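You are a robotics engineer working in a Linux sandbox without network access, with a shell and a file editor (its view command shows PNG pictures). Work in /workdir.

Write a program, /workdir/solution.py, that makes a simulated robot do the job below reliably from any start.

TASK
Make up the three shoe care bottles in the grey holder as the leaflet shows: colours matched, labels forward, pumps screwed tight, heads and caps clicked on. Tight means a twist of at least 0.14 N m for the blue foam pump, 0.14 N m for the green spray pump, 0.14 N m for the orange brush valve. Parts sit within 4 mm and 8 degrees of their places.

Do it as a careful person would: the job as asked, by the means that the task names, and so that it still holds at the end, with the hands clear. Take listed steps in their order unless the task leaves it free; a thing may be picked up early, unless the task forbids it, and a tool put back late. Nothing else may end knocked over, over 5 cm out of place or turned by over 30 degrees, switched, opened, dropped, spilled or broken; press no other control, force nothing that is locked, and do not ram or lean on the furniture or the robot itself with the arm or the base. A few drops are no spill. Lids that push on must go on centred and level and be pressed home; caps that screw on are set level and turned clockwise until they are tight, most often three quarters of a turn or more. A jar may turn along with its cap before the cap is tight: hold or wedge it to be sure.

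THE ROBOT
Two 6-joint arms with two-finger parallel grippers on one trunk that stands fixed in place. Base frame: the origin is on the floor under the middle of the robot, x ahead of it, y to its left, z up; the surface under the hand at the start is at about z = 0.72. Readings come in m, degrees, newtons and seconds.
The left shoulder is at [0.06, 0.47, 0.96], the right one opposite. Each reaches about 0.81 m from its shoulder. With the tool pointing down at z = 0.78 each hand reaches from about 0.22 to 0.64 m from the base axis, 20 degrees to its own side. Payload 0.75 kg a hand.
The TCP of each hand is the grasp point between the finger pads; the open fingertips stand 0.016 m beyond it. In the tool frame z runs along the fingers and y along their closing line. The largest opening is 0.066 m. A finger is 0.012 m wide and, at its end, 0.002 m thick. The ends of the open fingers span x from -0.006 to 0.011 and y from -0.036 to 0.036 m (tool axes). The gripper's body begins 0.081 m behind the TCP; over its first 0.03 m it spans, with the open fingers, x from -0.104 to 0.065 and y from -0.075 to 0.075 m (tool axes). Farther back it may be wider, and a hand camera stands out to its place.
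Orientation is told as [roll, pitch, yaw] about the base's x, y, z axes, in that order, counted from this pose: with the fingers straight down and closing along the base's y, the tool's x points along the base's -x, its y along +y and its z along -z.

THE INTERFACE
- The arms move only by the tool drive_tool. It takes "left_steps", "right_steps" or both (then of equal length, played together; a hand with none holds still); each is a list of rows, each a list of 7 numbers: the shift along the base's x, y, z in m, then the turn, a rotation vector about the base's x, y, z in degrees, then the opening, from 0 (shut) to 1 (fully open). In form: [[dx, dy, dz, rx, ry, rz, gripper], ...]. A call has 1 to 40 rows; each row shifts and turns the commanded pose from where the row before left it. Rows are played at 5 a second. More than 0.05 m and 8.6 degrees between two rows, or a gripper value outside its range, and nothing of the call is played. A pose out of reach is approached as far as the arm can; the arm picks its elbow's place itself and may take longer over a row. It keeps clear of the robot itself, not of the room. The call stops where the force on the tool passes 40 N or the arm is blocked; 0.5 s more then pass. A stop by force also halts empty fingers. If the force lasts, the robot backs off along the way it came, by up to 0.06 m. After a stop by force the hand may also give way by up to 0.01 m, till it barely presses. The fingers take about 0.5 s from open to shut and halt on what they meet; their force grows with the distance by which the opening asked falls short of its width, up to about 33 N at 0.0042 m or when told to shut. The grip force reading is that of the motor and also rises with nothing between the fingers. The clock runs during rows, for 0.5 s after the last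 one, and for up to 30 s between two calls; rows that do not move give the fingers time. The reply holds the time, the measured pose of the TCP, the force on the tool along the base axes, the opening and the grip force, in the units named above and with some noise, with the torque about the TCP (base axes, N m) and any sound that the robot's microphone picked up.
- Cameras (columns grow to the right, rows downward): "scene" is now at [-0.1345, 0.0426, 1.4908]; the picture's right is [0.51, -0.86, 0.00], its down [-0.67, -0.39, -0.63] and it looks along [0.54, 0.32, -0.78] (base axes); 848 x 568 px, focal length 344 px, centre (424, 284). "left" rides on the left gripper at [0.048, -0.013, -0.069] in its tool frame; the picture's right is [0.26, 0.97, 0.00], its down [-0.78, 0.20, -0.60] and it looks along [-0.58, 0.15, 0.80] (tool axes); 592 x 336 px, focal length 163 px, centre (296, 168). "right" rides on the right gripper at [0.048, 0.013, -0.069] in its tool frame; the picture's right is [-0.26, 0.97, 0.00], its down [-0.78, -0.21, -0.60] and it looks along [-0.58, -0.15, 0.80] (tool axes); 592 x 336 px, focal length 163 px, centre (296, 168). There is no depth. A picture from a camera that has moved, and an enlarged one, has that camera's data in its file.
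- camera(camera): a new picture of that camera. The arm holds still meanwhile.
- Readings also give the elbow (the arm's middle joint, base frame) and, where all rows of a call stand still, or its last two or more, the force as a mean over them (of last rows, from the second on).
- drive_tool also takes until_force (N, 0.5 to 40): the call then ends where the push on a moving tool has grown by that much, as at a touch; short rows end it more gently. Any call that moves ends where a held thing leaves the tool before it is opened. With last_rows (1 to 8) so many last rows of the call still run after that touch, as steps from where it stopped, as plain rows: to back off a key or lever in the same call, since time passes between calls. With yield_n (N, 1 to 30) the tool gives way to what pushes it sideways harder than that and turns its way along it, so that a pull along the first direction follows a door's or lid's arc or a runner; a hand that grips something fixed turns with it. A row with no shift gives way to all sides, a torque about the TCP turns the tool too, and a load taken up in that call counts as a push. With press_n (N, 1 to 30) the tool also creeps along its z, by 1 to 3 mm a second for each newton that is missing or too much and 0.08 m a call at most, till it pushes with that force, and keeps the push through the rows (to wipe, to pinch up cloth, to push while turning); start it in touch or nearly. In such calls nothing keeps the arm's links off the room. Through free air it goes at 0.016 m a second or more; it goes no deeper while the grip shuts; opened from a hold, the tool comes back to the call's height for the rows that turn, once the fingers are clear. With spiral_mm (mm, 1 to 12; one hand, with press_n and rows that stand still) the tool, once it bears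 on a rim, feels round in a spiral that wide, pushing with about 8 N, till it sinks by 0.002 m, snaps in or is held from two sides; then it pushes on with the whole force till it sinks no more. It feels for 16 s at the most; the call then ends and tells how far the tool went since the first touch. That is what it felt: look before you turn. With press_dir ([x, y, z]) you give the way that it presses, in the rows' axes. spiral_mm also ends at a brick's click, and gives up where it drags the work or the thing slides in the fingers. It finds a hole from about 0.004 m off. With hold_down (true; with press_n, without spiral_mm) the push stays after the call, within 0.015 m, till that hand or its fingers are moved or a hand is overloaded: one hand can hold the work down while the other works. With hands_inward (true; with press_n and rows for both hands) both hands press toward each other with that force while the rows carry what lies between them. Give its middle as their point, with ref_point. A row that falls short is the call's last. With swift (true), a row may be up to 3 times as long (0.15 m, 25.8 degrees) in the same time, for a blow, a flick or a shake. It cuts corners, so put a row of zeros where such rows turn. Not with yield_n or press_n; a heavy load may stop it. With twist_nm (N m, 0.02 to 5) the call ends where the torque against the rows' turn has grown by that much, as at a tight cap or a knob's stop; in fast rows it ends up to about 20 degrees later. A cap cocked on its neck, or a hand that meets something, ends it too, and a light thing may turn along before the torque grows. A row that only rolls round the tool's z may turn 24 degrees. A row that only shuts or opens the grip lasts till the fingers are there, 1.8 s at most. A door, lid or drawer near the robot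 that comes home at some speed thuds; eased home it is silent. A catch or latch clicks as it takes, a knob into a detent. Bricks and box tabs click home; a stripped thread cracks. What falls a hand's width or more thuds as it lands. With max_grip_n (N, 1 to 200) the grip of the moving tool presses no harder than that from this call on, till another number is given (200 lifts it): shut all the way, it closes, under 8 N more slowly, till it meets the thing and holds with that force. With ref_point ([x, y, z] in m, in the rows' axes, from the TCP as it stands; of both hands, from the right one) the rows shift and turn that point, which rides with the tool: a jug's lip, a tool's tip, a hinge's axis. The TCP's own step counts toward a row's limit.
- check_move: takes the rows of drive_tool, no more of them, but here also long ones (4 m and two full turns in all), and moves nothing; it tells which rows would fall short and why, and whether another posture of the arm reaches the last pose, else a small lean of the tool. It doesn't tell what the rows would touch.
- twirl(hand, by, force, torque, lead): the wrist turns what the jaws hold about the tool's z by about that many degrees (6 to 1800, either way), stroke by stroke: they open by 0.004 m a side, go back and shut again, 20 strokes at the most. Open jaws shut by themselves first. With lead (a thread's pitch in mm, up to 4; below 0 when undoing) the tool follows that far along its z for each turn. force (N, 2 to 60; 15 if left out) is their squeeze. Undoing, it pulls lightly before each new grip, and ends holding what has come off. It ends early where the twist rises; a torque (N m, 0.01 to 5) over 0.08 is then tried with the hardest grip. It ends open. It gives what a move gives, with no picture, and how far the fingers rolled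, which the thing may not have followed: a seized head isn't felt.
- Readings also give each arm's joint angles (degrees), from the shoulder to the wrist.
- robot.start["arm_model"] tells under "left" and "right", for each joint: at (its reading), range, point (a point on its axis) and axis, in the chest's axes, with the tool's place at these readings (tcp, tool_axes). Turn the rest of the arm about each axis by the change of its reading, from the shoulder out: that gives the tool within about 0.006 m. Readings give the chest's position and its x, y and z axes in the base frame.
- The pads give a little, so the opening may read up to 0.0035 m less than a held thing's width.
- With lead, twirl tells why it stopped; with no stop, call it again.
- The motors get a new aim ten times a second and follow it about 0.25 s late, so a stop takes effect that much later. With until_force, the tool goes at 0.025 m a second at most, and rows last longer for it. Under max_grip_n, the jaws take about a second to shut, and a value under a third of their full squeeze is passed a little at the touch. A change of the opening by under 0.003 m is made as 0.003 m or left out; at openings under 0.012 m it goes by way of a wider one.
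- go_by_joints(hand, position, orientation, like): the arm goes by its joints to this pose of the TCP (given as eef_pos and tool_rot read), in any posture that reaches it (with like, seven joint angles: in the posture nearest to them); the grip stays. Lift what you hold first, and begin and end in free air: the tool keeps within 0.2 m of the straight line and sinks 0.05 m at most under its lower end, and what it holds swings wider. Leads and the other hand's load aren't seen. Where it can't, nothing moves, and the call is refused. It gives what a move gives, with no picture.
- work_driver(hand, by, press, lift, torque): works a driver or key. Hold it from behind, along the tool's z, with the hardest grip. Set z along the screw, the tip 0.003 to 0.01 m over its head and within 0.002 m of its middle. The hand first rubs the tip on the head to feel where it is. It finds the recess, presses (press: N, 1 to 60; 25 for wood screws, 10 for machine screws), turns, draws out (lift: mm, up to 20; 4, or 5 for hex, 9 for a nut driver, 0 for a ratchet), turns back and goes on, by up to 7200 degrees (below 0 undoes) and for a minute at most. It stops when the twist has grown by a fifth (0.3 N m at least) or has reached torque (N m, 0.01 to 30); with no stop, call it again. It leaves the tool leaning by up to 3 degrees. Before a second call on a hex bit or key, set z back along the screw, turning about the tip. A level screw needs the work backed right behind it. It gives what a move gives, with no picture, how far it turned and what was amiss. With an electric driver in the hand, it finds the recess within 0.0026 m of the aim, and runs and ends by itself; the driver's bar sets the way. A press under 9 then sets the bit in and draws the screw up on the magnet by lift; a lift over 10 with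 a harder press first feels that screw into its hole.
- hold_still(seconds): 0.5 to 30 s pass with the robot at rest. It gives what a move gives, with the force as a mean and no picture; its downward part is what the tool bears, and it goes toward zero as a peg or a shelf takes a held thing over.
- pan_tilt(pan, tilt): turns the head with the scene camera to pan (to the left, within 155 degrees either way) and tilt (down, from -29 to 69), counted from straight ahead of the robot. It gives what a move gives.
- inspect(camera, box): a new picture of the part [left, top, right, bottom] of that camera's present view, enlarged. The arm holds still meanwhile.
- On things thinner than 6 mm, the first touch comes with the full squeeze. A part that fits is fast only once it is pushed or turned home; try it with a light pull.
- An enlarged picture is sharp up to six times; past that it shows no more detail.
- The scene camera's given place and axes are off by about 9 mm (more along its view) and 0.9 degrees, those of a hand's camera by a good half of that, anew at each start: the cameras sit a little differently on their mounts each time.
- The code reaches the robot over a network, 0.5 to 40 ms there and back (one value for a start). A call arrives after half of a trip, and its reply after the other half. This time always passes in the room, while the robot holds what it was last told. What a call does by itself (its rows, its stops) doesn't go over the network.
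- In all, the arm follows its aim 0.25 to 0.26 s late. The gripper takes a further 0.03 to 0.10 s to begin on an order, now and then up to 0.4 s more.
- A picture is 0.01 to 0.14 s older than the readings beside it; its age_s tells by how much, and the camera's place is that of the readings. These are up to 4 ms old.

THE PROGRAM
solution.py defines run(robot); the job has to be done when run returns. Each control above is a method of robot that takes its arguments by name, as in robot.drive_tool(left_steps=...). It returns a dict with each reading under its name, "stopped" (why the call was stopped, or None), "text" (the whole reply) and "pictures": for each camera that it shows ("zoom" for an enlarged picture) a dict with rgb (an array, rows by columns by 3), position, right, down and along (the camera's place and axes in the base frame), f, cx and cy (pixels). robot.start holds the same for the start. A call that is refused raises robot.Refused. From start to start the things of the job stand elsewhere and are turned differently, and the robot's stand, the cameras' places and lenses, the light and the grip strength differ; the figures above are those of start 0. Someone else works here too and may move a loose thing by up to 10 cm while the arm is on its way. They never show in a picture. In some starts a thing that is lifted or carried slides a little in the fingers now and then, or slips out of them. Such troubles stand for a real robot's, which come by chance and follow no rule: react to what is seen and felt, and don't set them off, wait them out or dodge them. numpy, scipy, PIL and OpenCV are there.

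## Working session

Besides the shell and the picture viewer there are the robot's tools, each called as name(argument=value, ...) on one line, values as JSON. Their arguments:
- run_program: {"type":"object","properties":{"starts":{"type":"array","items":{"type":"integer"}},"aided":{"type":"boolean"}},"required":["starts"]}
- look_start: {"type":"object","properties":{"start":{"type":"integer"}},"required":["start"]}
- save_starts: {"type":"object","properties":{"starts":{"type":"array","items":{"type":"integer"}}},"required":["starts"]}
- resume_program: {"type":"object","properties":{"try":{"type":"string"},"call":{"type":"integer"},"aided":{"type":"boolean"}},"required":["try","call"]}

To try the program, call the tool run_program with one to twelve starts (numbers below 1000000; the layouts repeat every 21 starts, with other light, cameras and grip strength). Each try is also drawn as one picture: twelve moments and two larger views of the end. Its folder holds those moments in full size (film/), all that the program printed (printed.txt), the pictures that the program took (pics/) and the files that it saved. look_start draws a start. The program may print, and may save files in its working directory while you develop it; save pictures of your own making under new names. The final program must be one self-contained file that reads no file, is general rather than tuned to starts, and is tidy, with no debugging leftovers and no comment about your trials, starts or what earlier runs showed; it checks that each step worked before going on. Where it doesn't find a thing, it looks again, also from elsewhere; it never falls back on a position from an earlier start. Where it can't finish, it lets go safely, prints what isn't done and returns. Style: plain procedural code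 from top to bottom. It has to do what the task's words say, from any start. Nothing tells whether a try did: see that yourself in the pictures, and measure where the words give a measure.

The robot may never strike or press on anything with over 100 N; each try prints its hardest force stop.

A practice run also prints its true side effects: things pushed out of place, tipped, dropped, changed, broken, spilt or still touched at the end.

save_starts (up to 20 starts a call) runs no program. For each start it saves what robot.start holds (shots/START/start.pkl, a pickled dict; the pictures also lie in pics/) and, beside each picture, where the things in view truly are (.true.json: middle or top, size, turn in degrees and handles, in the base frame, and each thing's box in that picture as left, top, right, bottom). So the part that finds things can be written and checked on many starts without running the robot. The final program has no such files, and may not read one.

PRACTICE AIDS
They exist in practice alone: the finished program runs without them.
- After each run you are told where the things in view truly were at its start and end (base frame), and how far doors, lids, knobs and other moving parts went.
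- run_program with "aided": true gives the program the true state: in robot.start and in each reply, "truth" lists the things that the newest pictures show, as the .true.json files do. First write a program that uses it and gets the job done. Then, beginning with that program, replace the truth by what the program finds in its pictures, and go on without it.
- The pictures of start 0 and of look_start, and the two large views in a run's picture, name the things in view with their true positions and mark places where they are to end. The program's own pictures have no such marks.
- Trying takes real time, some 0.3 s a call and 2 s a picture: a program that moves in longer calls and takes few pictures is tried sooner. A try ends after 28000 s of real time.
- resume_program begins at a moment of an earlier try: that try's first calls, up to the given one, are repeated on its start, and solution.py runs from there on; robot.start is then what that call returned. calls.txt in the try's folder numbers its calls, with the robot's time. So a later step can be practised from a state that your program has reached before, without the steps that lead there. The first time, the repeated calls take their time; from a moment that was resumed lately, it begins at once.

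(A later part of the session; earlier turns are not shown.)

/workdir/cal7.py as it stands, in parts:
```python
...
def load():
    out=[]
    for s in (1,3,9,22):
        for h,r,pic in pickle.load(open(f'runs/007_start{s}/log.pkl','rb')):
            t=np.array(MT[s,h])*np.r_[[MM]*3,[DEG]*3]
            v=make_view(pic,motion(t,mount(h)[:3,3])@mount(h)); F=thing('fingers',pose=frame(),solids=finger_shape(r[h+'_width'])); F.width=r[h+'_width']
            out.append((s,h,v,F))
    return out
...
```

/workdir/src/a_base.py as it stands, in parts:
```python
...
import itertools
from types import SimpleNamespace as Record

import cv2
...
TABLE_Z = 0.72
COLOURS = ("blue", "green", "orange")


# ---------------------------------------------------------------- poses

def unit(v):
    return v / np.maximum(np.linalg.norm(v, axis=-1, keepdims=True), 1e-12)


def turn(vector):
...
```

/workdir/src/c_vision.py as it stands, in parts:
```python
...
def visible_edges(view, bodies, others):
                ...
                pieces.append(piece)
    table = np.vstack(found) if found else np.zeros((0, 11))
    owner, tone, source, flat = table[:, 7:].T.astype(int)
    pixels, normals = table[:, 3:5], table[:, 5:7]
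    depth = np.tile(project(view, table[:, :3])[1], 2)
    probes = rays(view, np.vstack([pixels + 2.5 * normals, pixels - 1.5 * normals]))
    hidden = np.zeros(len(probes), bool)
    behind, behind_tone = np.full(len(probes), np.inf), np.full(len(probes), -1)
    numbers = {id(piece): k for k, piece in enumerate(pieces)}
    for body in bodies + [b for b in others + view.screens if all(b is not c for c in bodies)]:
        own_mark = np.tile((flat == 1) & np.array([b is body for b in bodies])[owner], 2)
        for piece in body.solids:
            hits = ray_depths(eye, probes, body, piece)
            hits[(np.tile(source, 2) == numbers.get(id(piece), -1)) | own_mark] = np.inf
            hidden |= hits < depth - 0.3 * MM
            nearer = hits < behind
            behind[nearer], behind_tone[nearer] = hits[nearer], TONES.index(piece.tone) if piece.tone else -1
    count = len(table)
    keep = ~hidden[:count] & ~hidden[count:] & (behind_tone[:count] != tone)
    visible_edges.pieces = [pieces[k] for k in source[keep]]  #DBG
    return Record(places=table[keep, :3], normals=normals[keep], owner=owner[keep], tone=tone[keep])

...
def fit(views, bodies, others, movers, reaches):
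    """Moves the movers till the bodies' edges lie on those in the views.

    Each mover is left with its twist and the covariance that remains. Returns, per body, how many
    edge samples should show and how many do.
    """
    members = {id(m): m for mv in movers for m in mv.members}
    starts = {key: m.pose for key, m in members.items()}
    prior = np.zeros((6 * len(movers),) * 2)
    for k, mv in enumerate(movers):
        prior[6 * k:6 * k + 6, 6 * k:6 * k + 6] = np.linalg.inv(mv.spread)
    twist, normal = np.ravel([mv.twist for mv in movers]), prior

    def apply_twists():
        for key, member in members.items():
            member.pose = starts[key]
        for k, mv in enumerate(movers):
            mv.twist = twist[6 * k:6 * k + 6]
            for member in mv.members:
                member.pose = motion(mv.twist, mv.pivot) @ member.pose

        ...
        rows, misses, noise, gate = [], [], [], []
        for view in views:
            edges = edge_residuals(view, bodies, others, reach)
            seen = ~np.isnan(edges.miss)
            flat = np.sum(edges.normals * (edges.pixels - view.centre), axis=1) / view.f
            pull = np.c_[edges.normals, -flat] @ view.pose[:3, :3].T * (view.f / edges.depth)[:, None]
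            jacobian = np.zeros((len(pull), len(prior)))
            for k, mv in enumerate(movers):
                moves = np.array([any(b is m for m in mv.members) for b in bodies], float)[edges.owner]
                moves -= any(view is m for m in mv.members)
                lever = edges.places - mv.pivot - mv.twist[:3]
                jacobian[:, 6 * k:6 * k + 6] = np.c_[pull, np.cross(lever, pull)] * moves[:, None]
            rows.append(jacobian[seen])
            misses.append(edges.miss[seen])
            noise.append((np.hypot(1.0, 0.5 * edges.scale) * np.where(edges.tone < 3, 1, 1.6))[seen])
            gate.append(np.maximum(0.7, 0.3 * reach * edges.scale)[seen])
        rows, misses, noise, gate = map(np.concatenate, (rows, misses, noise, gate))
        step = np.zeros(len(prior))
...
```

```bash
cd /workdir && cat src/e_look.py; cat debug.py dev.py t1.py build.py exp1.py
```

```text
# ---------------------------------------------------------------- looking

def hand_body(arm):
    return thing("hand", pose=arm.tool, solids=hand_shape(arm.width, 1.5))


def placed(cell):
    """Everything whose place is known."""
    return [body for body in [cell.holder, cell.rack, *cell.parts] if body.pose is not None]


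def corners(centre, half):
    return centre + np.array(list(itertools.product((-1, 1), repeat=3))) * half


def take_view(cell, arm=None, points=None):
    """A picture from a hand's camera or the scene camera, enlarged round the points if any are given."""
    name = arm.name if arm else "scene"
    lens = arm.lens if arm else cell.lens
    lens.pose = arm.tool @ true_mount(arm) if arm else lens.pose
    if points is None:
        picture = cell.robot.camera(camera=name)["pictures"][name]
    else:
        pixels = np.clip(project(lens, points)[0], 0, lens.size)
        half = np.clip((np.ptp(pixels, axis=0) / lens.size).max(), 1 / 6, 0.98) * lens.size / 2
        centre = np.clip((pixels.max(0) + pixels.min(0)) / 2, half, lens.size - half)
        picture = cell.robot.inspect(camera=name, box=[int(v) for v in np.r_[centre - half, centre + half]])["pictures"]["zoom"]
    return view_from(cell, arm, picture)


def view_from(cell, arm, picture):
    view = make_view(picture)
    view.arm = arm
    if arm:
        arm.q = joints_for(arm, view.pose @ inverse(arm.mount))
        place_hand(arm)
        view.pose = arm.tool @ true_mount(arm)
    else:
        view.pose = cell.lens.pose
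    view.screens = [hand_body(each) for each in cell.arms]
    return view


def camera_rates(arm):
    """How the hand's camera moves with each figure of the calibration."""
    poses = [true_tool(arm, arm.q, state) @ true_mount(arm, state) for state in arm.state + 1e-5 * np.eye(31, 30)]
    return np.array([twist_between(poses[-1], pose) for pose in poses[:-1]]).T / 1e-5


def forget_local(arm):
    """The calibration's local rest holds only near the posture in which it was measured."""
    keep = np.ones(30)
    keep[LOCAL] = np.exp(-np.abs(arm.q - arm.looked_from).max() / (25 * DEG) - 0.03)
    arm.spread = arm.spread * np.outer(keep, keep) + np.diag((1 - keep ** 2) * CALIBRATION_SIGMA ** 2)
    arm.looked_from = arm.q


def learn(arm, rates, camera):
    """Takes a fitted camera pose into the arm's calibration."""
    gain = arm.spread @ rates.T @ np.linalg.inv(camera.spread)
    arm.state = arm.state + gain @ camera.twist
    arm.spread = arm.spread - gain @ (camera.spread - camera.remains) @ gain.T


def upright(body):
    return abs(body.pose[2, 2]) > 0.99


def standing(body):
    return upright(body) and abs(carry(body.pose, hull_points(body))[:, 2].min() - TABLE_Z) < 2 * MM


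def hull_points(body):
    return np.vstack([piece.points for piece in body.solids])


def core(body):
    """The middle of a part's coloured body."""
    return carry(body.pose, body.solids[0].middle)


def slack(cell, body, scale=1.0):
    """How far a thing may be from where it is thought to be."""
    for arm in cell.arms:
        if body is arm.load:
            return likely(np.array([2, 0.8, 2]) * scale, np.array([1.5, 4, 1.5]) * scale, arm.tool[:3, :3])
    if body is cell.holder:
        return likely(0, 0)
    if body is cell.rack:
        return likely((0.3, 0.3, 0), (0, 0, 0.15))
    if standing(body):
        return likely((scale, scale, 0.1), (0.1, 0.1, 2 * scale))
    return likely(scale, 1.2 * scale)


def refine(cell, views, focus=(), scale=3.0):
    """Fits the cameras and the known things to views of one moment. Things in focus may be far off.

    Returns the things that should show and do not; None if the views as a whole do not fit.
    """
    arm = next((view.arm for view in views if view.arm), None)
    hand_views, scene_views = [v for v in views if v.arm], [v for v in views if not v.arm]
    bodies = [b for b in placed(cell) if any(in_picture(v, project(v, carry(b.pose, hull_points(b)))[0]).any() for v in views)]
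    before = [(member, member.pose) for member in views + bodies + [s for v in views for s in v.screens]]
    if arm:
        forget_local(arm)
        rates = camera_rates(arm)
    missing = []
    for _ in range(2):
        shown = [b for b in bodies if all(b is not m for m in missing)]
        scales = [scale if any(b is f for f in focus) else 1.0 for b in shown]
        movers = [mover([b], core(b), slack(cell, b, s)) for b, s in zip(shown, scales)]
        head = mover(scene_views, cell.lens.pose[:3, 3], cell.lens_spread + likely(0.15, 0.008))
        reach = 2.0 * max(scales, default=1.0)
        if arm:
            riders = [v.screens[cell.arms.index(arm)] for v in views] + [b for b in shown if b is arm.load]
            camera = mover(hand_views + riders, hand_views[0].pose[:3, 3], rates @ arm.spread @ rates.T + likely(0.05, 0.02))
            movers.append(camera)
            if np.sqrt(np.trace(camera.spread[:3, :3]) + 0.06 * np.trace(camera.spread[3:, 3:])) > 5 * MM:
                fixed = [b for b in shown if b is not arm.load]
                camera.twist = -search(hand_views[0], fixed, [], camera.spread, camera.pivot, 4.0)
                reach = max(reach, 10)
        result = fit(views, shown, [], movers + [head], [r for r in (14, 9, 6, 4) if r < 1.5 * reach] + [2.5, 1.5, 1.0])
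        lost = [b for b, n, share in zip(shown, result.expected, result.share) if n > 25 and share < 0.3 and b.colour]
        sound = result.agreed.sum() > max(40, 0.45 * result.expected.sum())
        note_fit(cell, views, shown, result, arm and camera, head, movers)  #DBG
        if not lost or missing:
            break
        missing = lost
        for member, pose in before:
            member.pose = pose
    if not sound:
        for member, pose in before:
            member.pose = pose
        return None
    for body, mv, agreed in zip(shown, movers, result.agreed):
        body.remains, body.agreed = mv.remains, agreed
    cell.lens.pose, cell.lens_spread = motion(head.twist, head.pivot) @ cell.lens.pose, head.remains
    if arm:
        learn(arm, rates, camera)
        if arm.load is not None:
            arm.in_hand = inverse(true_tool(arm, arm.q)) @ arm.load.pose
        place_hand(arm)
    return missing + lost if missing is not lost else missing


def calibrate_mount(arm, view):
    """Finds from the fingertips in a view where the camera sits on its hand."""
    fingers = thing("fingers", pose=frame(), solids=finger_shape(arm.width))
    lens = Record(**{**vars(view), "pose": arm.mount, "screens": []})
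    camera = mover([lens], arm.mount[:3, 3], np.diag(CALIBRATION_SIGMA[MOUNT] ** 2))
    camera.twist = -search(lens, [fingers], [], camera.spread, camera.pivot, 9.0)
    if fit([lens], [fingers], [], [camera], (4, 3, 2, 1.5, 1.0, 0.7)).share[0] < 0.65:
        return False
    camera.remains = camera.remains + likely(0.3, 0)
    learn(arm, np.eye(30)[MOUNT], camera)
    return True


# ---------------------------------------------------------------- finding things

def unexplained(view, colour, pale, bodies):
    """Pixels, a few millimetres apart, in patches of the colour that no known thing accounts for."""
    strength = view.maps[TONES.index(colour)]
    mask = ((strength > 0.11) & (strength < 0.36) if pale else strength > 0.27).astype(np.uint8)
    scale = view.f * MM / np.linalg.norm(on_level(view, view.centre, TABLE_Z) - view.pose[:3, 3])
    known = np.zeros_like(mask)
    for body in bodies:
        for piece in body.solids + body.marks:
            pixels, depth = project(view, carry(body.pose, piece.points))
            if piece.tone == colour and depth.min() > 0.01:
                cv2.fillConvexPoly(known, cv2.convexHull(np.clip(pixels, -5000, 5000).round().astype(np.int32)), 1)
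    disc = cv2.getStructuringElement(cv2.MORPH_ELLIPSE, (int(np.clip(5 * scale, 3, 25)) | 1,) * 2)
    mask = cv2.morphologyEx(mask & ~cv2.dilate(known, disc), cv2.MORPH_OPEN, disc)
    step = int(np.clip(2.2 * scale, 1, 12))
    rows, columns = np.nonzero(cv2.dilate(mask, disc)[::step, ::step])
    return np.c_[columns, rows] * float(step), max(1.3, 1.8 * scale)


def resting_axes(kind, fallen):
    """The ways in which a thing of this kind may stand or lie."""
    def lying(headings, tilts):
        return [about(2, h * DEG) @ about(1, t * DEG) for h in headings for t in tilts]
    if kind == "holder":
        return list(about(2, np.arange(-12, 13, 4) * DEG))
    if kind == "bottle":
        return list(about(2, np.arange(0, 90, 9) * DEG))
    if kind == "pump":
        return lying(range(0, 360, 12), (88, 60, 115)) + [np.eye(3)]
    return [np.eye(3)] + lying(range(0, 180, 15), (90,) if fallen else ())


def guesses(view, body, centre, colour, bodies, fallen):
    """The best few poses that put a point of the body on a patch of the colour, resting on the table."""
    pixels, blur = unexplained(view, colour, body.kind == "cap", bodies)
    found = []
    for axes in resting_axes(body.kind, fallen):
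        height = ((centre - hull_points(body)) @ axes[2]).max()
        spots = on_level(view, pixels, TABLE_Z + height)
        spots = spots[(spots[:, 0] > 0.15) & (spots[:, 0] < 0.78) & (np.abs(spots[:, 1]) < 0.75)]
        patches = np.unique(np.floor(spots[:, :2] / 0.09), axis=0, return_inverse=True)[1].ravel()
        for patch in np.unique(patches):
            near = spots[patches == patch]
            body.pose = frame(near.mean(0) - axes @ centre, axes)
            scores = best_motion(view, [body], [], frame(near - near.mean(0)), blur)
            found.append((scores.max(), near[scores.argmax()], axes))
    best = []
    for _, spot, axes in sorted(found, key=lambda guess: -guess[0]):
        alike = [a for s, a in best if np.linalg.norm(s - spot) < 0.015]
        if len(best) < 5 and len(alike) < 3 and all(a[:, 2] @ axes[:, 2] < 0.9 for a in alike):
            best.append((spot, axes))
    body.pose = None
    return [frame(spot - axes @ centre, axes) for spot, axes in best]


def find(cell, part, views, fallen=False):
    """Looks for a part in the views, and gives it the pose that fits them all best."""
    part.pose = None
    others, best, best_merit = placed(cell), None, 0
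    for view in views:
        for part.pose in guesses(view, part, part.solids[0].middle, part.colour, others, fallen):
            spread = slack(cell, part, 5)
            if part.kind == "pump":
                ray = unit(core(part) - view.pose[:3, 3])
                spread = likely((4, 4, 15), 12, swing(UP, ray))
            own = fit([view], [part], others, [mover([part], core(part), spread)], (6, 4, 3, 2, 1.2))
            if own.share[0] > 0.5:
                result = fit(views, [part], others, [mover([part], core(part), slack(cell, part, 4))], (9, 6, 4, 2.5, 1.5, 1.0))
                merit = 2 * result.agreed[0] - result.expected[0] - 15
                note_guess(cell, part, own, result, views.index(view))  #DBG
                if merit > best_merit:
                    best, best_merit, share = part.pose, merit, result.share[0]
        if best is not None and share > 0.7 and best_merit > 60:
            break
    part.pose = best
    return best is not None


def find_holder(cell, view):
    """Finds the holder by its labels, and the rack beside it."""
    holder, rack, scores = cell.holder, cell.rack, []
    for holder.pose in guesses(view, holder, holder.marks[2].points.mean(0), "green", [], False):
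        result = fit([view], [holder], [], [mover([holder], core(holder), likely(6, (1, 1, 3)))], (8, 6, 4, 3))
        scores.append((result.share[0], holder.pose))
    share, pose = max(scores, key=lambda score: score[0], default=(0, None))
    holder.pose = None
    if share > 0.4:
        holder.pose = frame(on_level(view, project(view, pose[:3, 3])[0], TABLE_Z), about(2, heading(pose[:3, 0])))
        rack.pose = holder.pose @ frame((-0.073, -0.225, 0))
        rack.pose = motion(search(view, [rack], [], likely((12, 12, 0), (0, 0, 2)), core(rack), 2.5), core(rack)) @ rack.pose
    return holder.pose is not None


def calibrate_scene(cell, views):
    """Fits the scene camera to the holder and the rack, which stand flat on the table."""
    head = mover(views, cell.lens.pose[:3, 3], likely(12, 1.0))
    flat = [mover([body], core(body), likely((8, 8, 0), (0, 0, 2))) for body in (cell.holder, cell.rack)]
    result = fit(views, [cell.holder, cell.rack], [], flat + [head], (8, 6, 4, 3, 2, 1.5, 1.0))
    cell.lens.pose, cell.lens_spread = views[0].pose, likely(2.0, 0.2)
    return result.share[0] > 0.5


def label_evidence(bottle, view, bodies):
    """For each face of a bottle, how many points of a label's white bands are in sight, and how many are white."""
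    grid = np.array([(-21.3, y, z) for y in np.linspace(-12, 12, 5) for z in (14, 20, 26, 32, 67, 71, 74)]) * MM
    counts = np.zeros((4, 2))
    for face in range(4):
        pose = bottle.pose @ frame(axes=about(2, face * np.pi / 2))
        points = carry(pose, grid)
        sights = view.pose[:3, 3] - points
        slant = unit(sights) @ -pose[:3, 0]
        width = slant * 42 * MM * view.f / np.linalg.norm(sights, axis=1)
        seen = clear_sight(view, points, bodies) & (slant > 0.2) & (width > 10)
        strength = read_map(view.maps[TONES.index(bottle.colour)], project(view, points[seen])[0])
        white = read_map(view.maps[TONES.index("white")], project(view, points[seen])[0])
        counts[face] = seen.sum(), np.sum((strength < 0.16) & (white > 0.55))
    return counts
import pickle, time as _time
np.set_printoptions(precision=2, suppress=True, linewidth=170)
_LOG = []
def log(*a):
    if not _LOG: _LOG.append(open('log.txt', 'w', buffering=1))
    print(*a, file=_LOG[0])
def tw(t): return np.r_[t[:3] / MM, t[3:] / DEG].round(1)
def trace(cell, arm, what, n, options):
    cell.calls = getattr(cell, 'calls', 0) + 1
    r = cell.reply
    extra = [l for l in r['text'].splitlines() if not l.startswith(('time:', 'left', 'right', 'chest', 'head pan'))]
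    log(f"  {r['time']:6.1f} {arm.name[0]} {n:2d}", (arm.tool[:3, 3] / MM).round(1), 'w%.1f' % (arm.width / MM), 'g', r[arm.name + '_grasp_force'], 'F', arm.force, 'T', arm.torque, options or '', r['stopped'] or '', *extra)
def overlay(view, bodies, others=[], k=1, reach=1.5):
    im = cv2.resize(view.rgb, None, fx=k, fy=k, interpolation=cv2.INTER_CUBIC)[..., ::-1].copy()
    e = edge_residuals(view, bodies, others, reach)
    for p, m, s in zip(e.pixels, e.miss, e.scale):
        col = (255, 0, 255) if np.isnan(m) else (0, 255, 255) if abs(m) < max(1.2, .6 * s) else (0, 0, 255)
        x, y = np.round((p + .5) * k - .5).astype(int); im[max(y, 0):y + 2, max(x, 0):x + 2] = col
    return im
def grid(ims, cols, path='/workdir/v/a.png'):
    h = max(i.shape[0] for i in ims); w = max(i.shape[1] for i in ims); o = []
    for i in ims:
        c = np.zeros((h, w, 3), 'uint8'); c[:i.shape[0], :i.shape[1]] = i; o.append(c)
    while len(o) % cols: o.append(np.zeros_like(o[0]))
    cv2.imwrite(path, np.vstack([np.hstack(o[i:i + cols]) for i in range(0, len(o), cols)]))
def short(b): return (b.colour[0] if b.colour else '') + b.kind[0].upper() + ('o' if b.kind == 'holder' else '')
def note_fit(cell, views, shown, result, camera, head, movers):
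    cell.fits = getattr(cell, 'fits', 0) + 1
    big = [f"{short(b)}{tw(m.twist)}" for b, m in zip(shown, movers) if np.abs(tw(m.twist)).max() > 0.9]
    log(f"FIT {cell.fits} cam", tw(camera.twist) if camera else None, 'sd', tw(np.sqrt(np.diag(camera.remains))) if camera else None, 'head', tw(head.twist), ' '.join(f"{short(b)}:{int(a)}/{int(n)}" for b, a, n in zip(shown, result.agreed, result.expected) if n > 0), *big)
    if getattr(cell, 'draw', True): grid([overlay(v, shown) for v in views], 2 if len(views) < 5 else 3, f'fit{cell.fits:03d}.jpg')
def note_guess(cell, part, own, result, k):
    log('  guess', part.name, 'view', k, (core(part) / MM).round(0), part.pose[:3, 2], 'own %.2f' % own.share[0], 'all %d/%d' % (result.agreed[0], result.expected[0]))
import glob,pickle,sys,time,json,os
exec(''.join(open(f).read() for f in sorted(glob.glob('/workdir/src/*.py')))+'\n'+open('/workdir/debug.py').read())
def truth_things(truth):
    out={}
    for t in truth:
        n=t['name']; c=[k for k in COLOURS if k in n]
        if not c: continue
        kind='bottle' if 'bottle' in n else 'cap' if 'cap' in n else 'head' if ('head' in n or 'button' in n) else 'pump' if ('pump' in n or 'valve' in n) else None
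        if kind is None or 'size' not in t: continue
        if kind=='bottle' and t['size'][2]>0.11: continue
        b=thing(kind,c[0]); b.truth=t
        b.pose=frame(np.array(t['centre'])-UP*t['size'][2]/2,about(2,(t['yaw']+90)*DEG))
        out[b.name]=b
    return out
from dev import *
os.chdir('/workdir/v')
run_=sys.argv[1]
start,truth,L=pickle.load(open(f'/workdir/runs/{run_}/log.pkl','rb'))
cell=Record(arms=[make_arm(start,'left',1),make_arm(start,'right',-1)],holder=thing('holder'),rack=thing('rack'),parts=[thing(k,c) for k in ('bottle','cap','pump','head') for c in COLOURS])
take_readings(cell,start)
for a in cell.arms: a.q=joints_for(a,tool_pose((0.28,0.5*a.side,1.03))); place_hand(a)
cell.lens=lens_of(L[0][2]); p0=cell.lens.pose; t=time.time()
v=view_from(cell,None,L[0][2]); print(find_holder(cell,v),cell.holder.pose[:3,3],time.time()-t)
views=[view_from(cell,None,l[2]) for l in L[1:7]]
print(calibrate_scene(cell,views),cell.holder.pose[:3,3],(inverse(cell.holder.pose)@cell.rack.pose)[:3,3]*1000,tw(twist_between(p0,cell.lens.pose)),time.time()-t)
T=truth_things(truth)
for p in cell.parts:
    t=time.time(); ok=find(cell,p,views); tr=T.get(p.name)
    print(p.name,ok,'%.1fs'%(time.time()-t),ok and tr and (carry(p.pose,(hull_points(p).max(0)+hull_points(p).min(0))/2)-tr.truth['centre'])*1000)
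print(refine(cell,views))
for k in range(7,len(L),2):
    arm=cell.arms[L[k][0]=='right']; take_readings(cell,L[k][1]); t=time.time()
    if not arm.state.any(): print('mount',calibrate_mount(arm,view_from(cell,arm,L[k+1][2])),tw(arm.state[MOUNT]))
    vs=[view_from(cell,arm,L[k+j][2]) for j in (0,1)]
    r=refine(cell,vs); print(arm.name,r and [b.name for b in r],(arm.state[ZEROS]/DEG).round(1),tw(arm.state[BASE]),tw(arm.state[MOUNT]),'%.1fs'%(time.time()-t))
    for b in cell.parts[:3]: print('   ',b.name,label_evidence(b,vs[0],placed(cell)).astype(int).tolist(), round(wrap(heading(T[b.name].pose[:3,0])-heading(b.pose[:3,0]))/(np.pi/2))%4)
import glob,sys,re
final='final' in sys.argv
src=''.join(open(f).read() for f in sorted(glob.glob('/workdir/src/*.py')))
if final:
    src=''.join(l for l in src.splitlines(True) if '#DBG' not in l)
else:
    src+='\n\n'+open('/workdir/debug.py').read()
    for a in sys.argv[1:]: src+='\n\n'+open(a).read()
open('/workdir/solution.py','w').write(src); print(len(src.splitlines()),'lines')
def run(robot):
    cell=Record(robot=robot,arms=[make_arm(robot.start,'left',1),make_arm(robot.start,'right',-1)])
    take_readings(cell,robot.start); L=[]
    def go(arm,T):
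        q=joints_for(arm,T); assert joint_room(q)>0,q/DEG
        n=int(np.abs(q-arm.q).max()/(4*DEG))+3
        follow(cell,arm,arm.q+eased(n)[:,None]*(q-arm.q))
        e=tw(twist_between(T,arm.tool)); c=cell.calls; settle(cell,arm,T); log('err',e,'->',tw(twist_between(T,arm.tool)),cell.calls-c)
    for arm in cell.arms: go(arm,tool_pose((0.28,0.5*arm.side,1.03)))
    robot.pan_tilt(pan=6,tilt=52); r=robot.camera(camera='scene'); p=r['pictures']['scene']; lens=lens_of(p); L.append(('scene',None,p))
    lid=[t for t in r['truth'] if t['name']=='yellow tray'][0]['centre']; H=np.array([lid[0]+.063,lid[1]-.375,.72]); truth=r['truth']
    def zoom(cam,lens,pts):
        px=project(lens,pts)[0]; c=(px.max(0)+px.min(0))/2; half=((px.max(0)-px.min(0))/lens.size).max()*lens.size/2
        c=np.clip(c,half,lens.size-half)
        return robot.inspect(camera=cam,box=[int(x) for x in np.r_[c-half,c+half]])['pictures']['zoom']
    for dx in (-.14,.06):
        for dy in (.26,-.02,-.3):
            L.append(('scene',None,zoom('scene',lens,H+(dx,dy,0)+np.array(list(itertools.product((-.11,.11),(-.16,.16),(0,.07)))))))
    for arm in cell.arms:
        s=arm.side
        for T in (tool_pose((0.36,max(H[1]+.1,.1) if s>0 else min(H[1]-.22,-.08),0.95),0,0),tool_pose((0.42,max(H[1]-.02,.02) if s>0 else min(H[1]-.15,-.02),0.92),-s*50*DEG,25*DEG),tool_pose((0.45,H[1]+(.2 if s>0 else -.32),0.92),-s*70*DEG,20*DEG)):
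            go(arm,T); L.append((arm.name,cell.reply,robot.camera(camera=arm.name)['pictures'][arm.name]))
            L.append((arm.name,cell.reply,robot.inspect(camera=arm.name,box=[148,84,444,252])['pictures']['zoom']))
        go(arm,tool_pose((0.28,0.5*arm.side,1.03)))
    pickle.dump((robot.start,truth,L),open('log.pkl','wb'))
```

```bash
cd /workdir && python3 - <<'E'
import re
p='src/a_base.py'; s=open(p).read()
s=s.replace('from types import SimpleNamespace as Record\n','')
s=s.replace('''COLOURS = ("blue", "green", "orange")
''','''COLOURS = ("blue", "green", "orange")


class Record:
    """A plain set of named fields."""

    def __init__(self, **fields):
        vars(self).update(fields)
''')
open(p,'w').write(s)
p='src/c_vision.py'; s=open(p).read()
s=s.replace("numbers = {id(piece): k for k, piece in enumerate(pieces)}","numbers = {piece: k for k, piece in enumerate(pieces)}")
s=s.replace("numbers.get(id(piece), -1)","numbers.get(piece, -1)")
s=s.replace("if all(b is not c for c in bodies)]","if b not in bodies]")
s=s.replace("""    members = {id(m): m for mv in movers for m in mv.members}
    starts = {key: m.pose for key, m in members.items()}
""","""    starts = {member: member.pose for mv in movers for member in mv.members}
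""")
s=s.replace("""        for key, member in members.items():
            member.pose = starts[key]
""","""        for member, pose in starts.items():
            member.pose = pose
""")
s=s.replace("np.array([any(b is m for m in mv.members) for b in bodies], float)","np.array([body in mv.members for body in bodies], float)")
s=s.replace("moves -= any(view is m for m in mv.members)","moves -= view in mv.members")
open(p,'w').write(s)
p='src/e_look.py'; s=open(p).read()
s=s.replace("if all(b is not m for m in missing)]","if b not in missing]").replace("scale if any(b is f for f in focus) else","scale if b in focus else")
open(p,'w').write(s)
E
python3 t1.py 008_start1 && cat v/log.txt | cut -c1-260
```

```text
True [ 0.45 -0.04  0.72] 0.534569263458252
True [ 0.46 -0.04  0.72] [ -72.69 -225.3     0.  ] [-3.8 -5.2 -1.4  0.6 -0.4 -0.1] 0.8547930717468262
blue bottle True 0.5s [-11.61 -16.42  -0.15]
green bottle True 0.3s [-12.22 -16.35  -0.15]
orange bottle True 0.3s [-12.55 -16.71  -0.15]
blue cap True 0.2s [-11.83 -16.97  -0.01]
green cap True 0.2s [-11.39 -17.2    0.  ]
orange cap True 0.4s [-10.73 -18.53   0.01]
blue pump True 2.2s [-15.93 -14.37  18.22]
green pump True 2.1s [-22.76 -17.69  11.67]
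orange pump True 3.3s [ -9.81 -18.38  -3.85]
blue head True 0.2s [-11.32 -17.    -0.  ]
green head True 0.2s [-11.8  -16.55  -0.  ]
orange head True 0.2s [-10.35 -18.57  -0.  ]
[]
mount True [-6.6 -0.2 -0.6  0.1 -0.  -0.2]
left [] [-1.2  0.1 -0.1  2.   0.4 -0.5] [ -4.9 -10.3   0.2   0.   -0.    0.4] [-6.6 -0.3 -0.6  0.  -0.1 -0.3] 0.8s
    blue bottle [[0, 0], [0, 0], [0, 0], [0, 0]] 2
    green bottle [[0, 0], [0, 0], [0, 0], [0, 0]] 2
    orange bottle [[11, 0], [0, 0], [0, 0], [0, 0]] 1
left ['blue pump'] [-1.4  0.  -0.6  2.5  0.7 -0.8] [ -5.9 -10.9   0.1   0.   -0.    0.5] [-6.8 -0.2 -0.7  0.1  0.1 -0.3] 1.3s
    blue bottle [[0, 0], [0, 0], [0, 0], [0, 0]] 2
    green bottle [[0, 0], [0, 0], [0, 0], [0, 0]] 2
    orange bottle [[0, 0], [0, 0], [0, 0], [0, 0]] 1
left [] [-1.3 -0.3  0.2  2.7  0.3 -0.7] [ -4.7 -14.6   0.   -0.    0.    0.6] [-6.9 -0.  -0.8  0.2  0.1 -0.2] 0.7s
    blue bottle [[0, 0], [0, 0], [16, 16], [0, 0]] 2
    green bottle [[0, 0], [0, 0], [0, 0], [0, 0]] 2
    orange bottle [[0, 0], [0, 0], [0, 0], [14, 0]] 1
mount True [ 6.5 -1.6  6.5 -0.3  0.1  0.4]
right [] [-0.4 -0.7  0.6 -1.7 -0.3  0.3] [-9.8 -8.9 -0.2  0.  -0.  -0.3] [ 6.5 -1.5  6.6 -0.2 -0.   0.4] 0.9s
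    blue bottle [[0, 0], [0, 0], [0, 0], [0, 0]] 2
    green bottle [[0, 0], [0, 0], [0, 0], [0, 0]] 2
    orange bottle [[0, 0], [0, 0], [0, 0], [0, 0]] 1
right [] [ 0.  -0.8  0.6 -1.4 -0.4  1.1] [ -8.5 -11.2   0.3  -0.   -0.    0.1] [ 6.7 -1.4  6.6 -0.2 -0.2  0.4] 0.8s
    blue bottle [[7, 0], [35, 0], [0, 0], [0, 0]] 2
    green bottle [[35, 0], [0, 0], [0, 0], [0, 0]] 2
    orange bottle [[0, 0], [20, 20], [0, 0], [0, 0]] 1
right ['blue pump'] [ 0.2  0.1 -0.4 -1.2 -0.2  1.2] [-12.5 -16.6   0.9  -0.1  -0.    0.2] [ 6.7 -1.2  6.6 -0.1 -0.2  0.5] 1.5s
    blue bottle [[0, 0], [5, 0], [0, 0], [0, 0]] 2
    green bottle [[0, 0], [0, 0], [0, 0], [0, 0]] 2
    orange bottle [[0, 0], [0, 0], [0, 0], [0, 0]] 1
  guess blue bottle view 1 [300. -22. 763.] [0. 0. 1.] own 0.91 all 126/137
  guess green bottle view 0 [316. 133. 763.] [-0.  0.  1.] own 0.96 all 247/252
  guess orange bottle view 0 [408. 137. 764.] [-0.  0.  1.] own 0.97 all 362/374
  guess blue cap view 1 [ 303. -127.  740.] [-0.  0.  1.] own 1.00 all 70/70
  guess green cap view 1 [ 433. -187.  740.] [0. 0. 1.] own 1.00 all 262/267
  guess orange cap view 2 [ 308. -388.  740.] [0. 0. 1.] own 1.00 all 70/70
  guess blue pump view 1 [ 345. -210.  749.] [ 0.89 -0.32 -0.33] own 0.68 all 287/368
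  guess green pump view 4 [509. -11. 739.] [ 0.29 -0.84 -0.46] own 0.64 all 78/120
  guess green pump view 4 [514. -13. 733.] [-0.12 -0.99 -0.02] own 0.65 all 81/131
  guess orange pump view 4 [540. -96. 736.] [-0.43 -0.9   0.01] own 0.80 all 188/234
  guess orange pump view 4 [542. -96. 734.] [-0.16 -0.94 -0.3 ] own 0.73 all 177/232
  guess blue head view 1 [ 382. -120.  729.] [-0.  0.  1.] own 0.77 all 54/70
  guess green head view 1 [375. -64. 729.] [-0.  0.  1.] own 1.00 all 70/70
  guess orange head view 2 [ 437. -348.  726.] [0. 0. 1.] own 0.98 all 95/96
FIT 1 cam None sd None head [-0.3 -1.4  0.   0.1 -0.   0. ] Ho:1024/1076 R:326/330 bB:128/137 gB:251/252 oB:358/372 bC:70/70 gC:263/267 oC:70/70 bP:287/368 gP:78/122 oP:191/234 bH:55/70 gH:70/70 oH:96/96
FIT 2 cam [-10.2 -14.2  -1.4   1.6  -1.4  -0.6] sd [1.1 1.2 0.6 0.2 0.2 0.1] head [0. 0. 0. 0. 0. 0.] Ho:350/386 bB:18/26 gB:94/104 oB:192/203 bP:16/40 gP:55/76 bH:29/34 gH:25/30 bP[ 1.9  0.5 -0.1  0.   0.1  0. ] gP[ 1.1 -0.   0.8  1.   1.1 -1.3]
FIT 3 cam [-0.5 -2.5 -0.6  0.6  0.1 -0. ] sd [0.9 1.  0.8 0.2 0.2 0.1] head [0. 0. 0. 0. 0. 0.] Ho:443/478 bC:26/26 gC:27/27 bP:32/151 gP:79/110 oP:198/217 bH:26/33 gH:37/40 oP[-0.1 -1.2  0.7  0.1 -0.  -0.3]
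FIT 4 cam [-0.8 -2.5 -0.8  0.6  0.  -0. ] sd [0.9 1.  0.8 0.2 0.2 0.1] head [0. 0. 0. 0. 0. 0.] Ho:443/478 bC:26/26 gC:26/26 gP:79/110 oP:199/216 bH:26/33 gH:36/40 oP[-0.1 -1.2  0.8  0.1 -0.1 -0.3]
FIT 5 cam [-2.3 -0.5 -1.1  0.3  0.1  0.2] sd [0.9 0.5 0.6 0.1 0.2 0.1] head [0. 0. 0. 0. 0. 0.] Ho:361/399 R:51/62 bB:27/27 gB:51/52 oB:112/113 gC:31/31 gP:62/99 oP:135/149
FIT 6 cam [-10.7 -15.9  -1.5  -1.3  -1.1  -0.5] sd [0.9 0.6 0.6 0.1 0.2 0.1] head [0. 0. 0. 0. 0. 0.] Ho:543/568 R:219/219 bB:13/13 oB:14/14 bC:44/47 gC:92/92 oC:82/82 bP:101/155 gP:29/67 bH:27/51 gH:20/33 oH:29/31 bP[ 0.5 -3.6 -0.3  0.8 -0.9  3.2] bH[-0.2  1.
FIT 7 cam [-1.4 -0.4 -0.2  0.5  0.4 -0.1] sd [0.6 0.5 0.6 0.1 0.1 0.1] head [0. 0. 0. 0. 0. 0.] Ho:582/634 R:46/53 bB:109/113 gB:73/91 oB:65/67 gC:67/67 gP:56/115 oP:161/171 bH:28/38 gH:21/33 bB[ 0.2  0.5 -0.   0.   0.  -1.1] gB[-0.1  0.4 -0.   0.   0.   3.3] 
FIT 8 cam [ 2.5 -2.8  0.9  0.2 -0.1 -0. ] sd [0.8 0.5 0.7 0.1 0.1 0.1] head [0. 0. 0. 0. 0. 0.] Ho:205/232 R:234/235 bB:38/38 bC:96/116 gC:36/36 bP:5/70 gP:33/104 oP:99/107 bH:28/32 oH:16/16
FIT 9 cam [ 2.6 -2.8  0.9  0.2 -0.1 -0. ] sd [0.8 0.5 0.7 0.1 0.1 0.1] head [0. 0. 0. 0. 0. 0.] Ho:204/232 R:234/235 bB:38/38 bC:96/116 gC:36/36 gP:34/104 oP:99/107 bH:28/32 oH:16/16
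```

View /workdir/v/fit001.jpg

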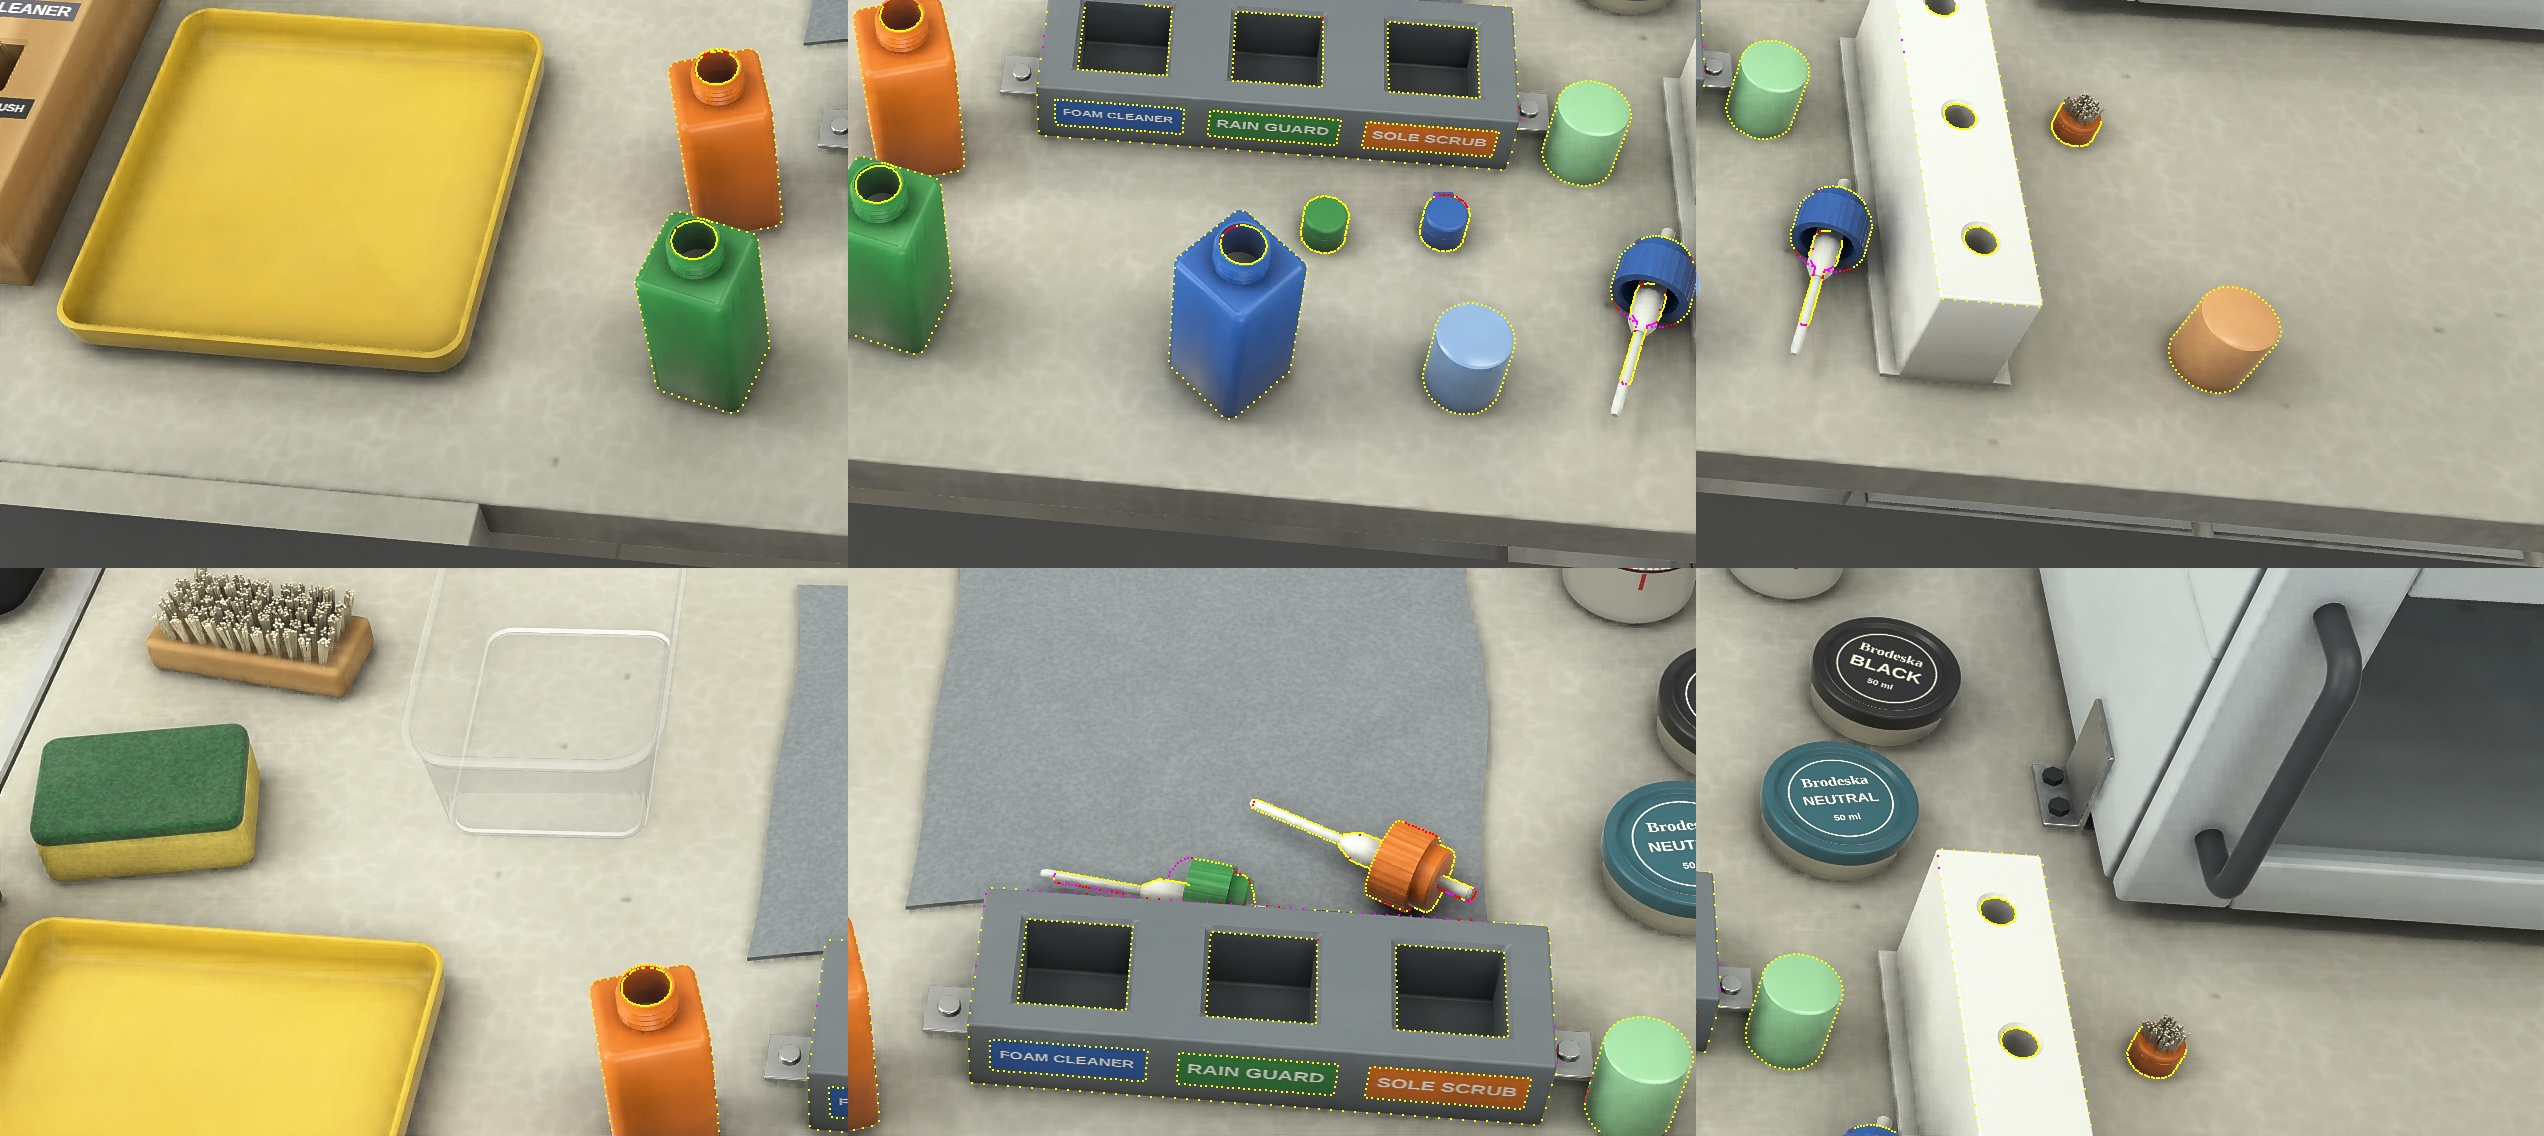

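```bash
cd /workdir && python3 - <<'E'
import json,glob
for s in (1,3,5,7):
    seen={}
    for f in glob.glob(f'shots/{s}/pics/*.true.json'):
        d=json.load(open(f))
        d=d if isinstance(d,list) else d.get('things',d)
        for t in d:
            if 'pump' in t['name'] or 'valve' in t['name']: seen[t['name']]={k:v for k,v in t.items() if k not in('name','box')}
    for k,v in seen.items(): print(s,k,v)
E
cat dimfit.py
```

```text
1 blue foam pump {'centre': [0.343, -0.189, 0.737], 'size': [0.035, 0.035, 0.104], 'yaw': 162.0, 'tilt': 90, 'foot_top_z': [0.72, 0.755]}
1 green spray pump {'centre': [0.526, 0.023, 0.737], 'size': [0.035, 0.035, 0.104], 'yaw': 167.0, 'tilt': 88, 'foot_top_z': [0.712, 0.761]}
1 orange brush valve {'centre': [0.558, -0.06, 0.74], 'size': [0.035, 0.035, 0.104], 'yaw': -24.0, 'tilt': 89, 'foot_top_z': [0.719, 0.761]}
3 blue foam pump {'centre': [0.371, -0.154, 0.737], 'size': [0.035, 0.035, 0.104], 'yaw': 84.0, 'tilt': 90, 'foot_top_z': [0.72, 0.755]}
3 green spray pump {'centre': [0.431, -0.09, 0.737], 'size': [0.035, 0.035, 0.104], 'yaw': -30.0, 'tilt': 90, 'foot_top_z': [0.72, 0.755]}
3 orange brush valve {'centre': [0.535, -0.162, 0.737], 'size': [0.035, 0.035, 0.104], 'yaw': 161.0, 'tilt': 90, 'foot_top_z': [0.72, 0.755]}
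5 blue foam pump {'centre': [0.616, 0.084, 0.741], 'size': [0.035, 0.035, 0.104], 'yaw': 64.0, 'tilt': 90, 'foot_top_z': [0.723, 0.758]}
5 green spray pump {'centre': [0.355, 0.006, 0.737], 'size': [0.035, 0.035, 0.104], 'yaw': -115.0, 'tilt': 90, 'foot_top_z': [0.72, 0.755]}
5 orange brush valve {'centre': [0.359, -0.104, 0.736], 'size': [0.035, 0.035, 0.104], 'yaw': 93.0, 'tilt': 87, 'foot_top_z': [0.708, 0.763]}
7 blue foam pump {'centre': [0.52, 0.071, 0.737], 'size': [0.035, 0.035, 0.104], 'yaw': 175.0, 'tilt': 90, 'foot_top_z': [0.713, 0.762]}
7 green spray pump {'centre': [0.33, -0.238, 0.737], 'size': [0.035, 0.035, 0.104], 'yaw': 88.0, 'tilt': 90, 'foot_top_z': [0.72, 0.755]}
7 orange brush valve {'centre': [0.411, 0.098, 0.737], 'size': [0.035, 0.035, 0.104], 'yaw': 7.0, 'tilt': 90, 'foot_top_z': [0.718, 0.757]}
from dev import *
import dev
def hull_off(view,pts,pixels,normals):
    px,z=project(view,pts); px=px[z>0.012]
    return ((px[None]-pixels[:,None])*normals[:,None]).sum(-1).max(1)
def reshape(b):
    if b.kind=='fingers': b.solids=finger_shape(b.width); b.marks=[]
    else: b.solids,b.marks=shape_of(b.kind,b.colour)
def dimfit(groups,keys,reaches=(3,2,1.5,1.5,1.5),prior=2.0):
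    """groups: list of (viewsets, movers); viewsets: list of (view,bodies,others)"""
    nk=len(keys)
    for reach in reaches:
        shapes={}
        def pert(b):
            key=(b.kind,b.colour,getattr(b,'width',0))
            if key not in shapes:
                L=[]
                for k in keys:
                    h=0.1 if not k.startswith('fs') else 0.003
                    D[k]+=h; c=Record(kind=b.kind,colour=b.colour,width=getattr(b,'width',0)); reshape(c); D[k]-=h
                    L.append((h,c.solids+c.marks))
                shapes[key]=L
            return shapes[key]
        SA=np.diag([1/(prior if not k.startswith('fs') else 0.05)**2 for k in keys]); Sb=np.zeros(nk); keep=[]; allr=[]
        for vs,movers in groups:
            n=6*len(movers); A=np.zeros((n+nk,n+nk)); b=np.zeros(n+nk)
            for k,mv in enumerate(movers):
                P=np.linalg.inv(mv.spread); A[6*k:6*k+6,6*k:6*k+6]+=P; b[6*k:6*k+6]-=P@mv.twist
            for view,bodies,others in vs:
                e=edge_residuals(view,bodies,others,reach); pcs=np.array([id(p) for p in visible_edges.pieces])
                if not len(pcs): continue
                flat=np.sum(e.normals*(e.pixels-view.centre),axis=1)/view.f
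                pull=np.c_[e.normals,-flat]@view.pose[:3,:3].T*(view.f/e.depth)[:,None]
                cols=[];J=[]
                for k,mv in enumerate(movers):
                    moves=np.array([any(x is m for m in mv.members) for x in bodies],float)[e.owner]-any(view is m for m in mv.members)
                    if moves.any():
                        J.append(np.c_[pull,np.cross(e.places-mv.pivot-mv.twist[:3],pull)]*moves[:,None]); cols+=range(6*k,6*k+6)
                Jd=np.zeros((len(pull),nk))
                for body in bodies:
                    for j,p in enumerate(body.solids+body.marks):
                        sel=pcs==id(p)
                        if not sel.any(): continue
                        o0=hull_off(view,carry(body.pose,p.points),e.pixels[sel],e.normals[sel])
                        for k,(h,L) in enumerate(pert(body)):
                            if not np.allclose(L[j].points,p.points,atol=1e-8):
                                q=L[j].points; vis=project(view,carry(body.pose,p.points))[1]>0.012
                                px=project(view,carry(body.pose,p.points))[0]; px2=project(view,carry(body.pose,q))[0]
                                o=((px[None]-e.pixels[sel][:,None])*e.normals[sel][:,None]).sum(-1); o[:,~vis]=-1e9
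                                w=np.exp((o-o.max(1,keepdims=True))/0.02)/(np.linalg.norm(px[None]-e.pixels[sel][:,None],axis=-1)+.5); w/=w.sum(1,keepdims=True)
                                Jd[sel,k]=(w*((px2-px)[None]*e.normals[sel][:,None]).sum(-1)).sum(1)/h
                J=np.hstack(J+[Jd]); cols+=range(n,n+nk); ok=~np.isnan(e.miss)
                gate=np.maximum(.7,.4*reach*e.scale)[ok]; m=e.miss[ok]; J=J[ok]
                w=1/(1+(m/gate)**2)**2/np.hypot(1,.5*e.scale[ok])**2
                A[np.ix_(cols,cols)]+=J.T*w@J; b[cols]+=J.T*w@m; allr.append(np.abs(m))
            Ai=np.linalg.inv(A[:n,:n]); B=A[:n,n:]
            SA+=A[n:,n:]-B.T@Ai@B; Sb+=b[n:]-B.T@Ai@b[:n]; keep.append((Ai,B,b[:n]))
        d=np.linalg.solve(SA,Sb)*1.3
        for k,x in zip(keys,d): D[k]+=x
        for (vs,movers),(Ai,B,b) in zip(groups,keep):
            st=Ai@(b-B@d)
            for k,mv in enumerate(movers):
                m=motion(st[6*k:6*k+6],mv.pivot+mv.twist[:3]); mv.twist=mv.twist+st[6*k:6*k+6]
                for x in mv.members: x.pose=m@x.pose
            for x in {id(x):x for v,bs,o in vs for x in bs}.values(): reshape(x)
        print('med',np.median(np.concatenate(allr)).round(3),'step',np.abs(d).max().round(2),flush=True)
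    print(', '.join(f'{k}={D[k]:.2f}({s:.2f})' for k,s in zip(keys,np.sqrt(np.diag(np.linalg.inv(SA))))))
```

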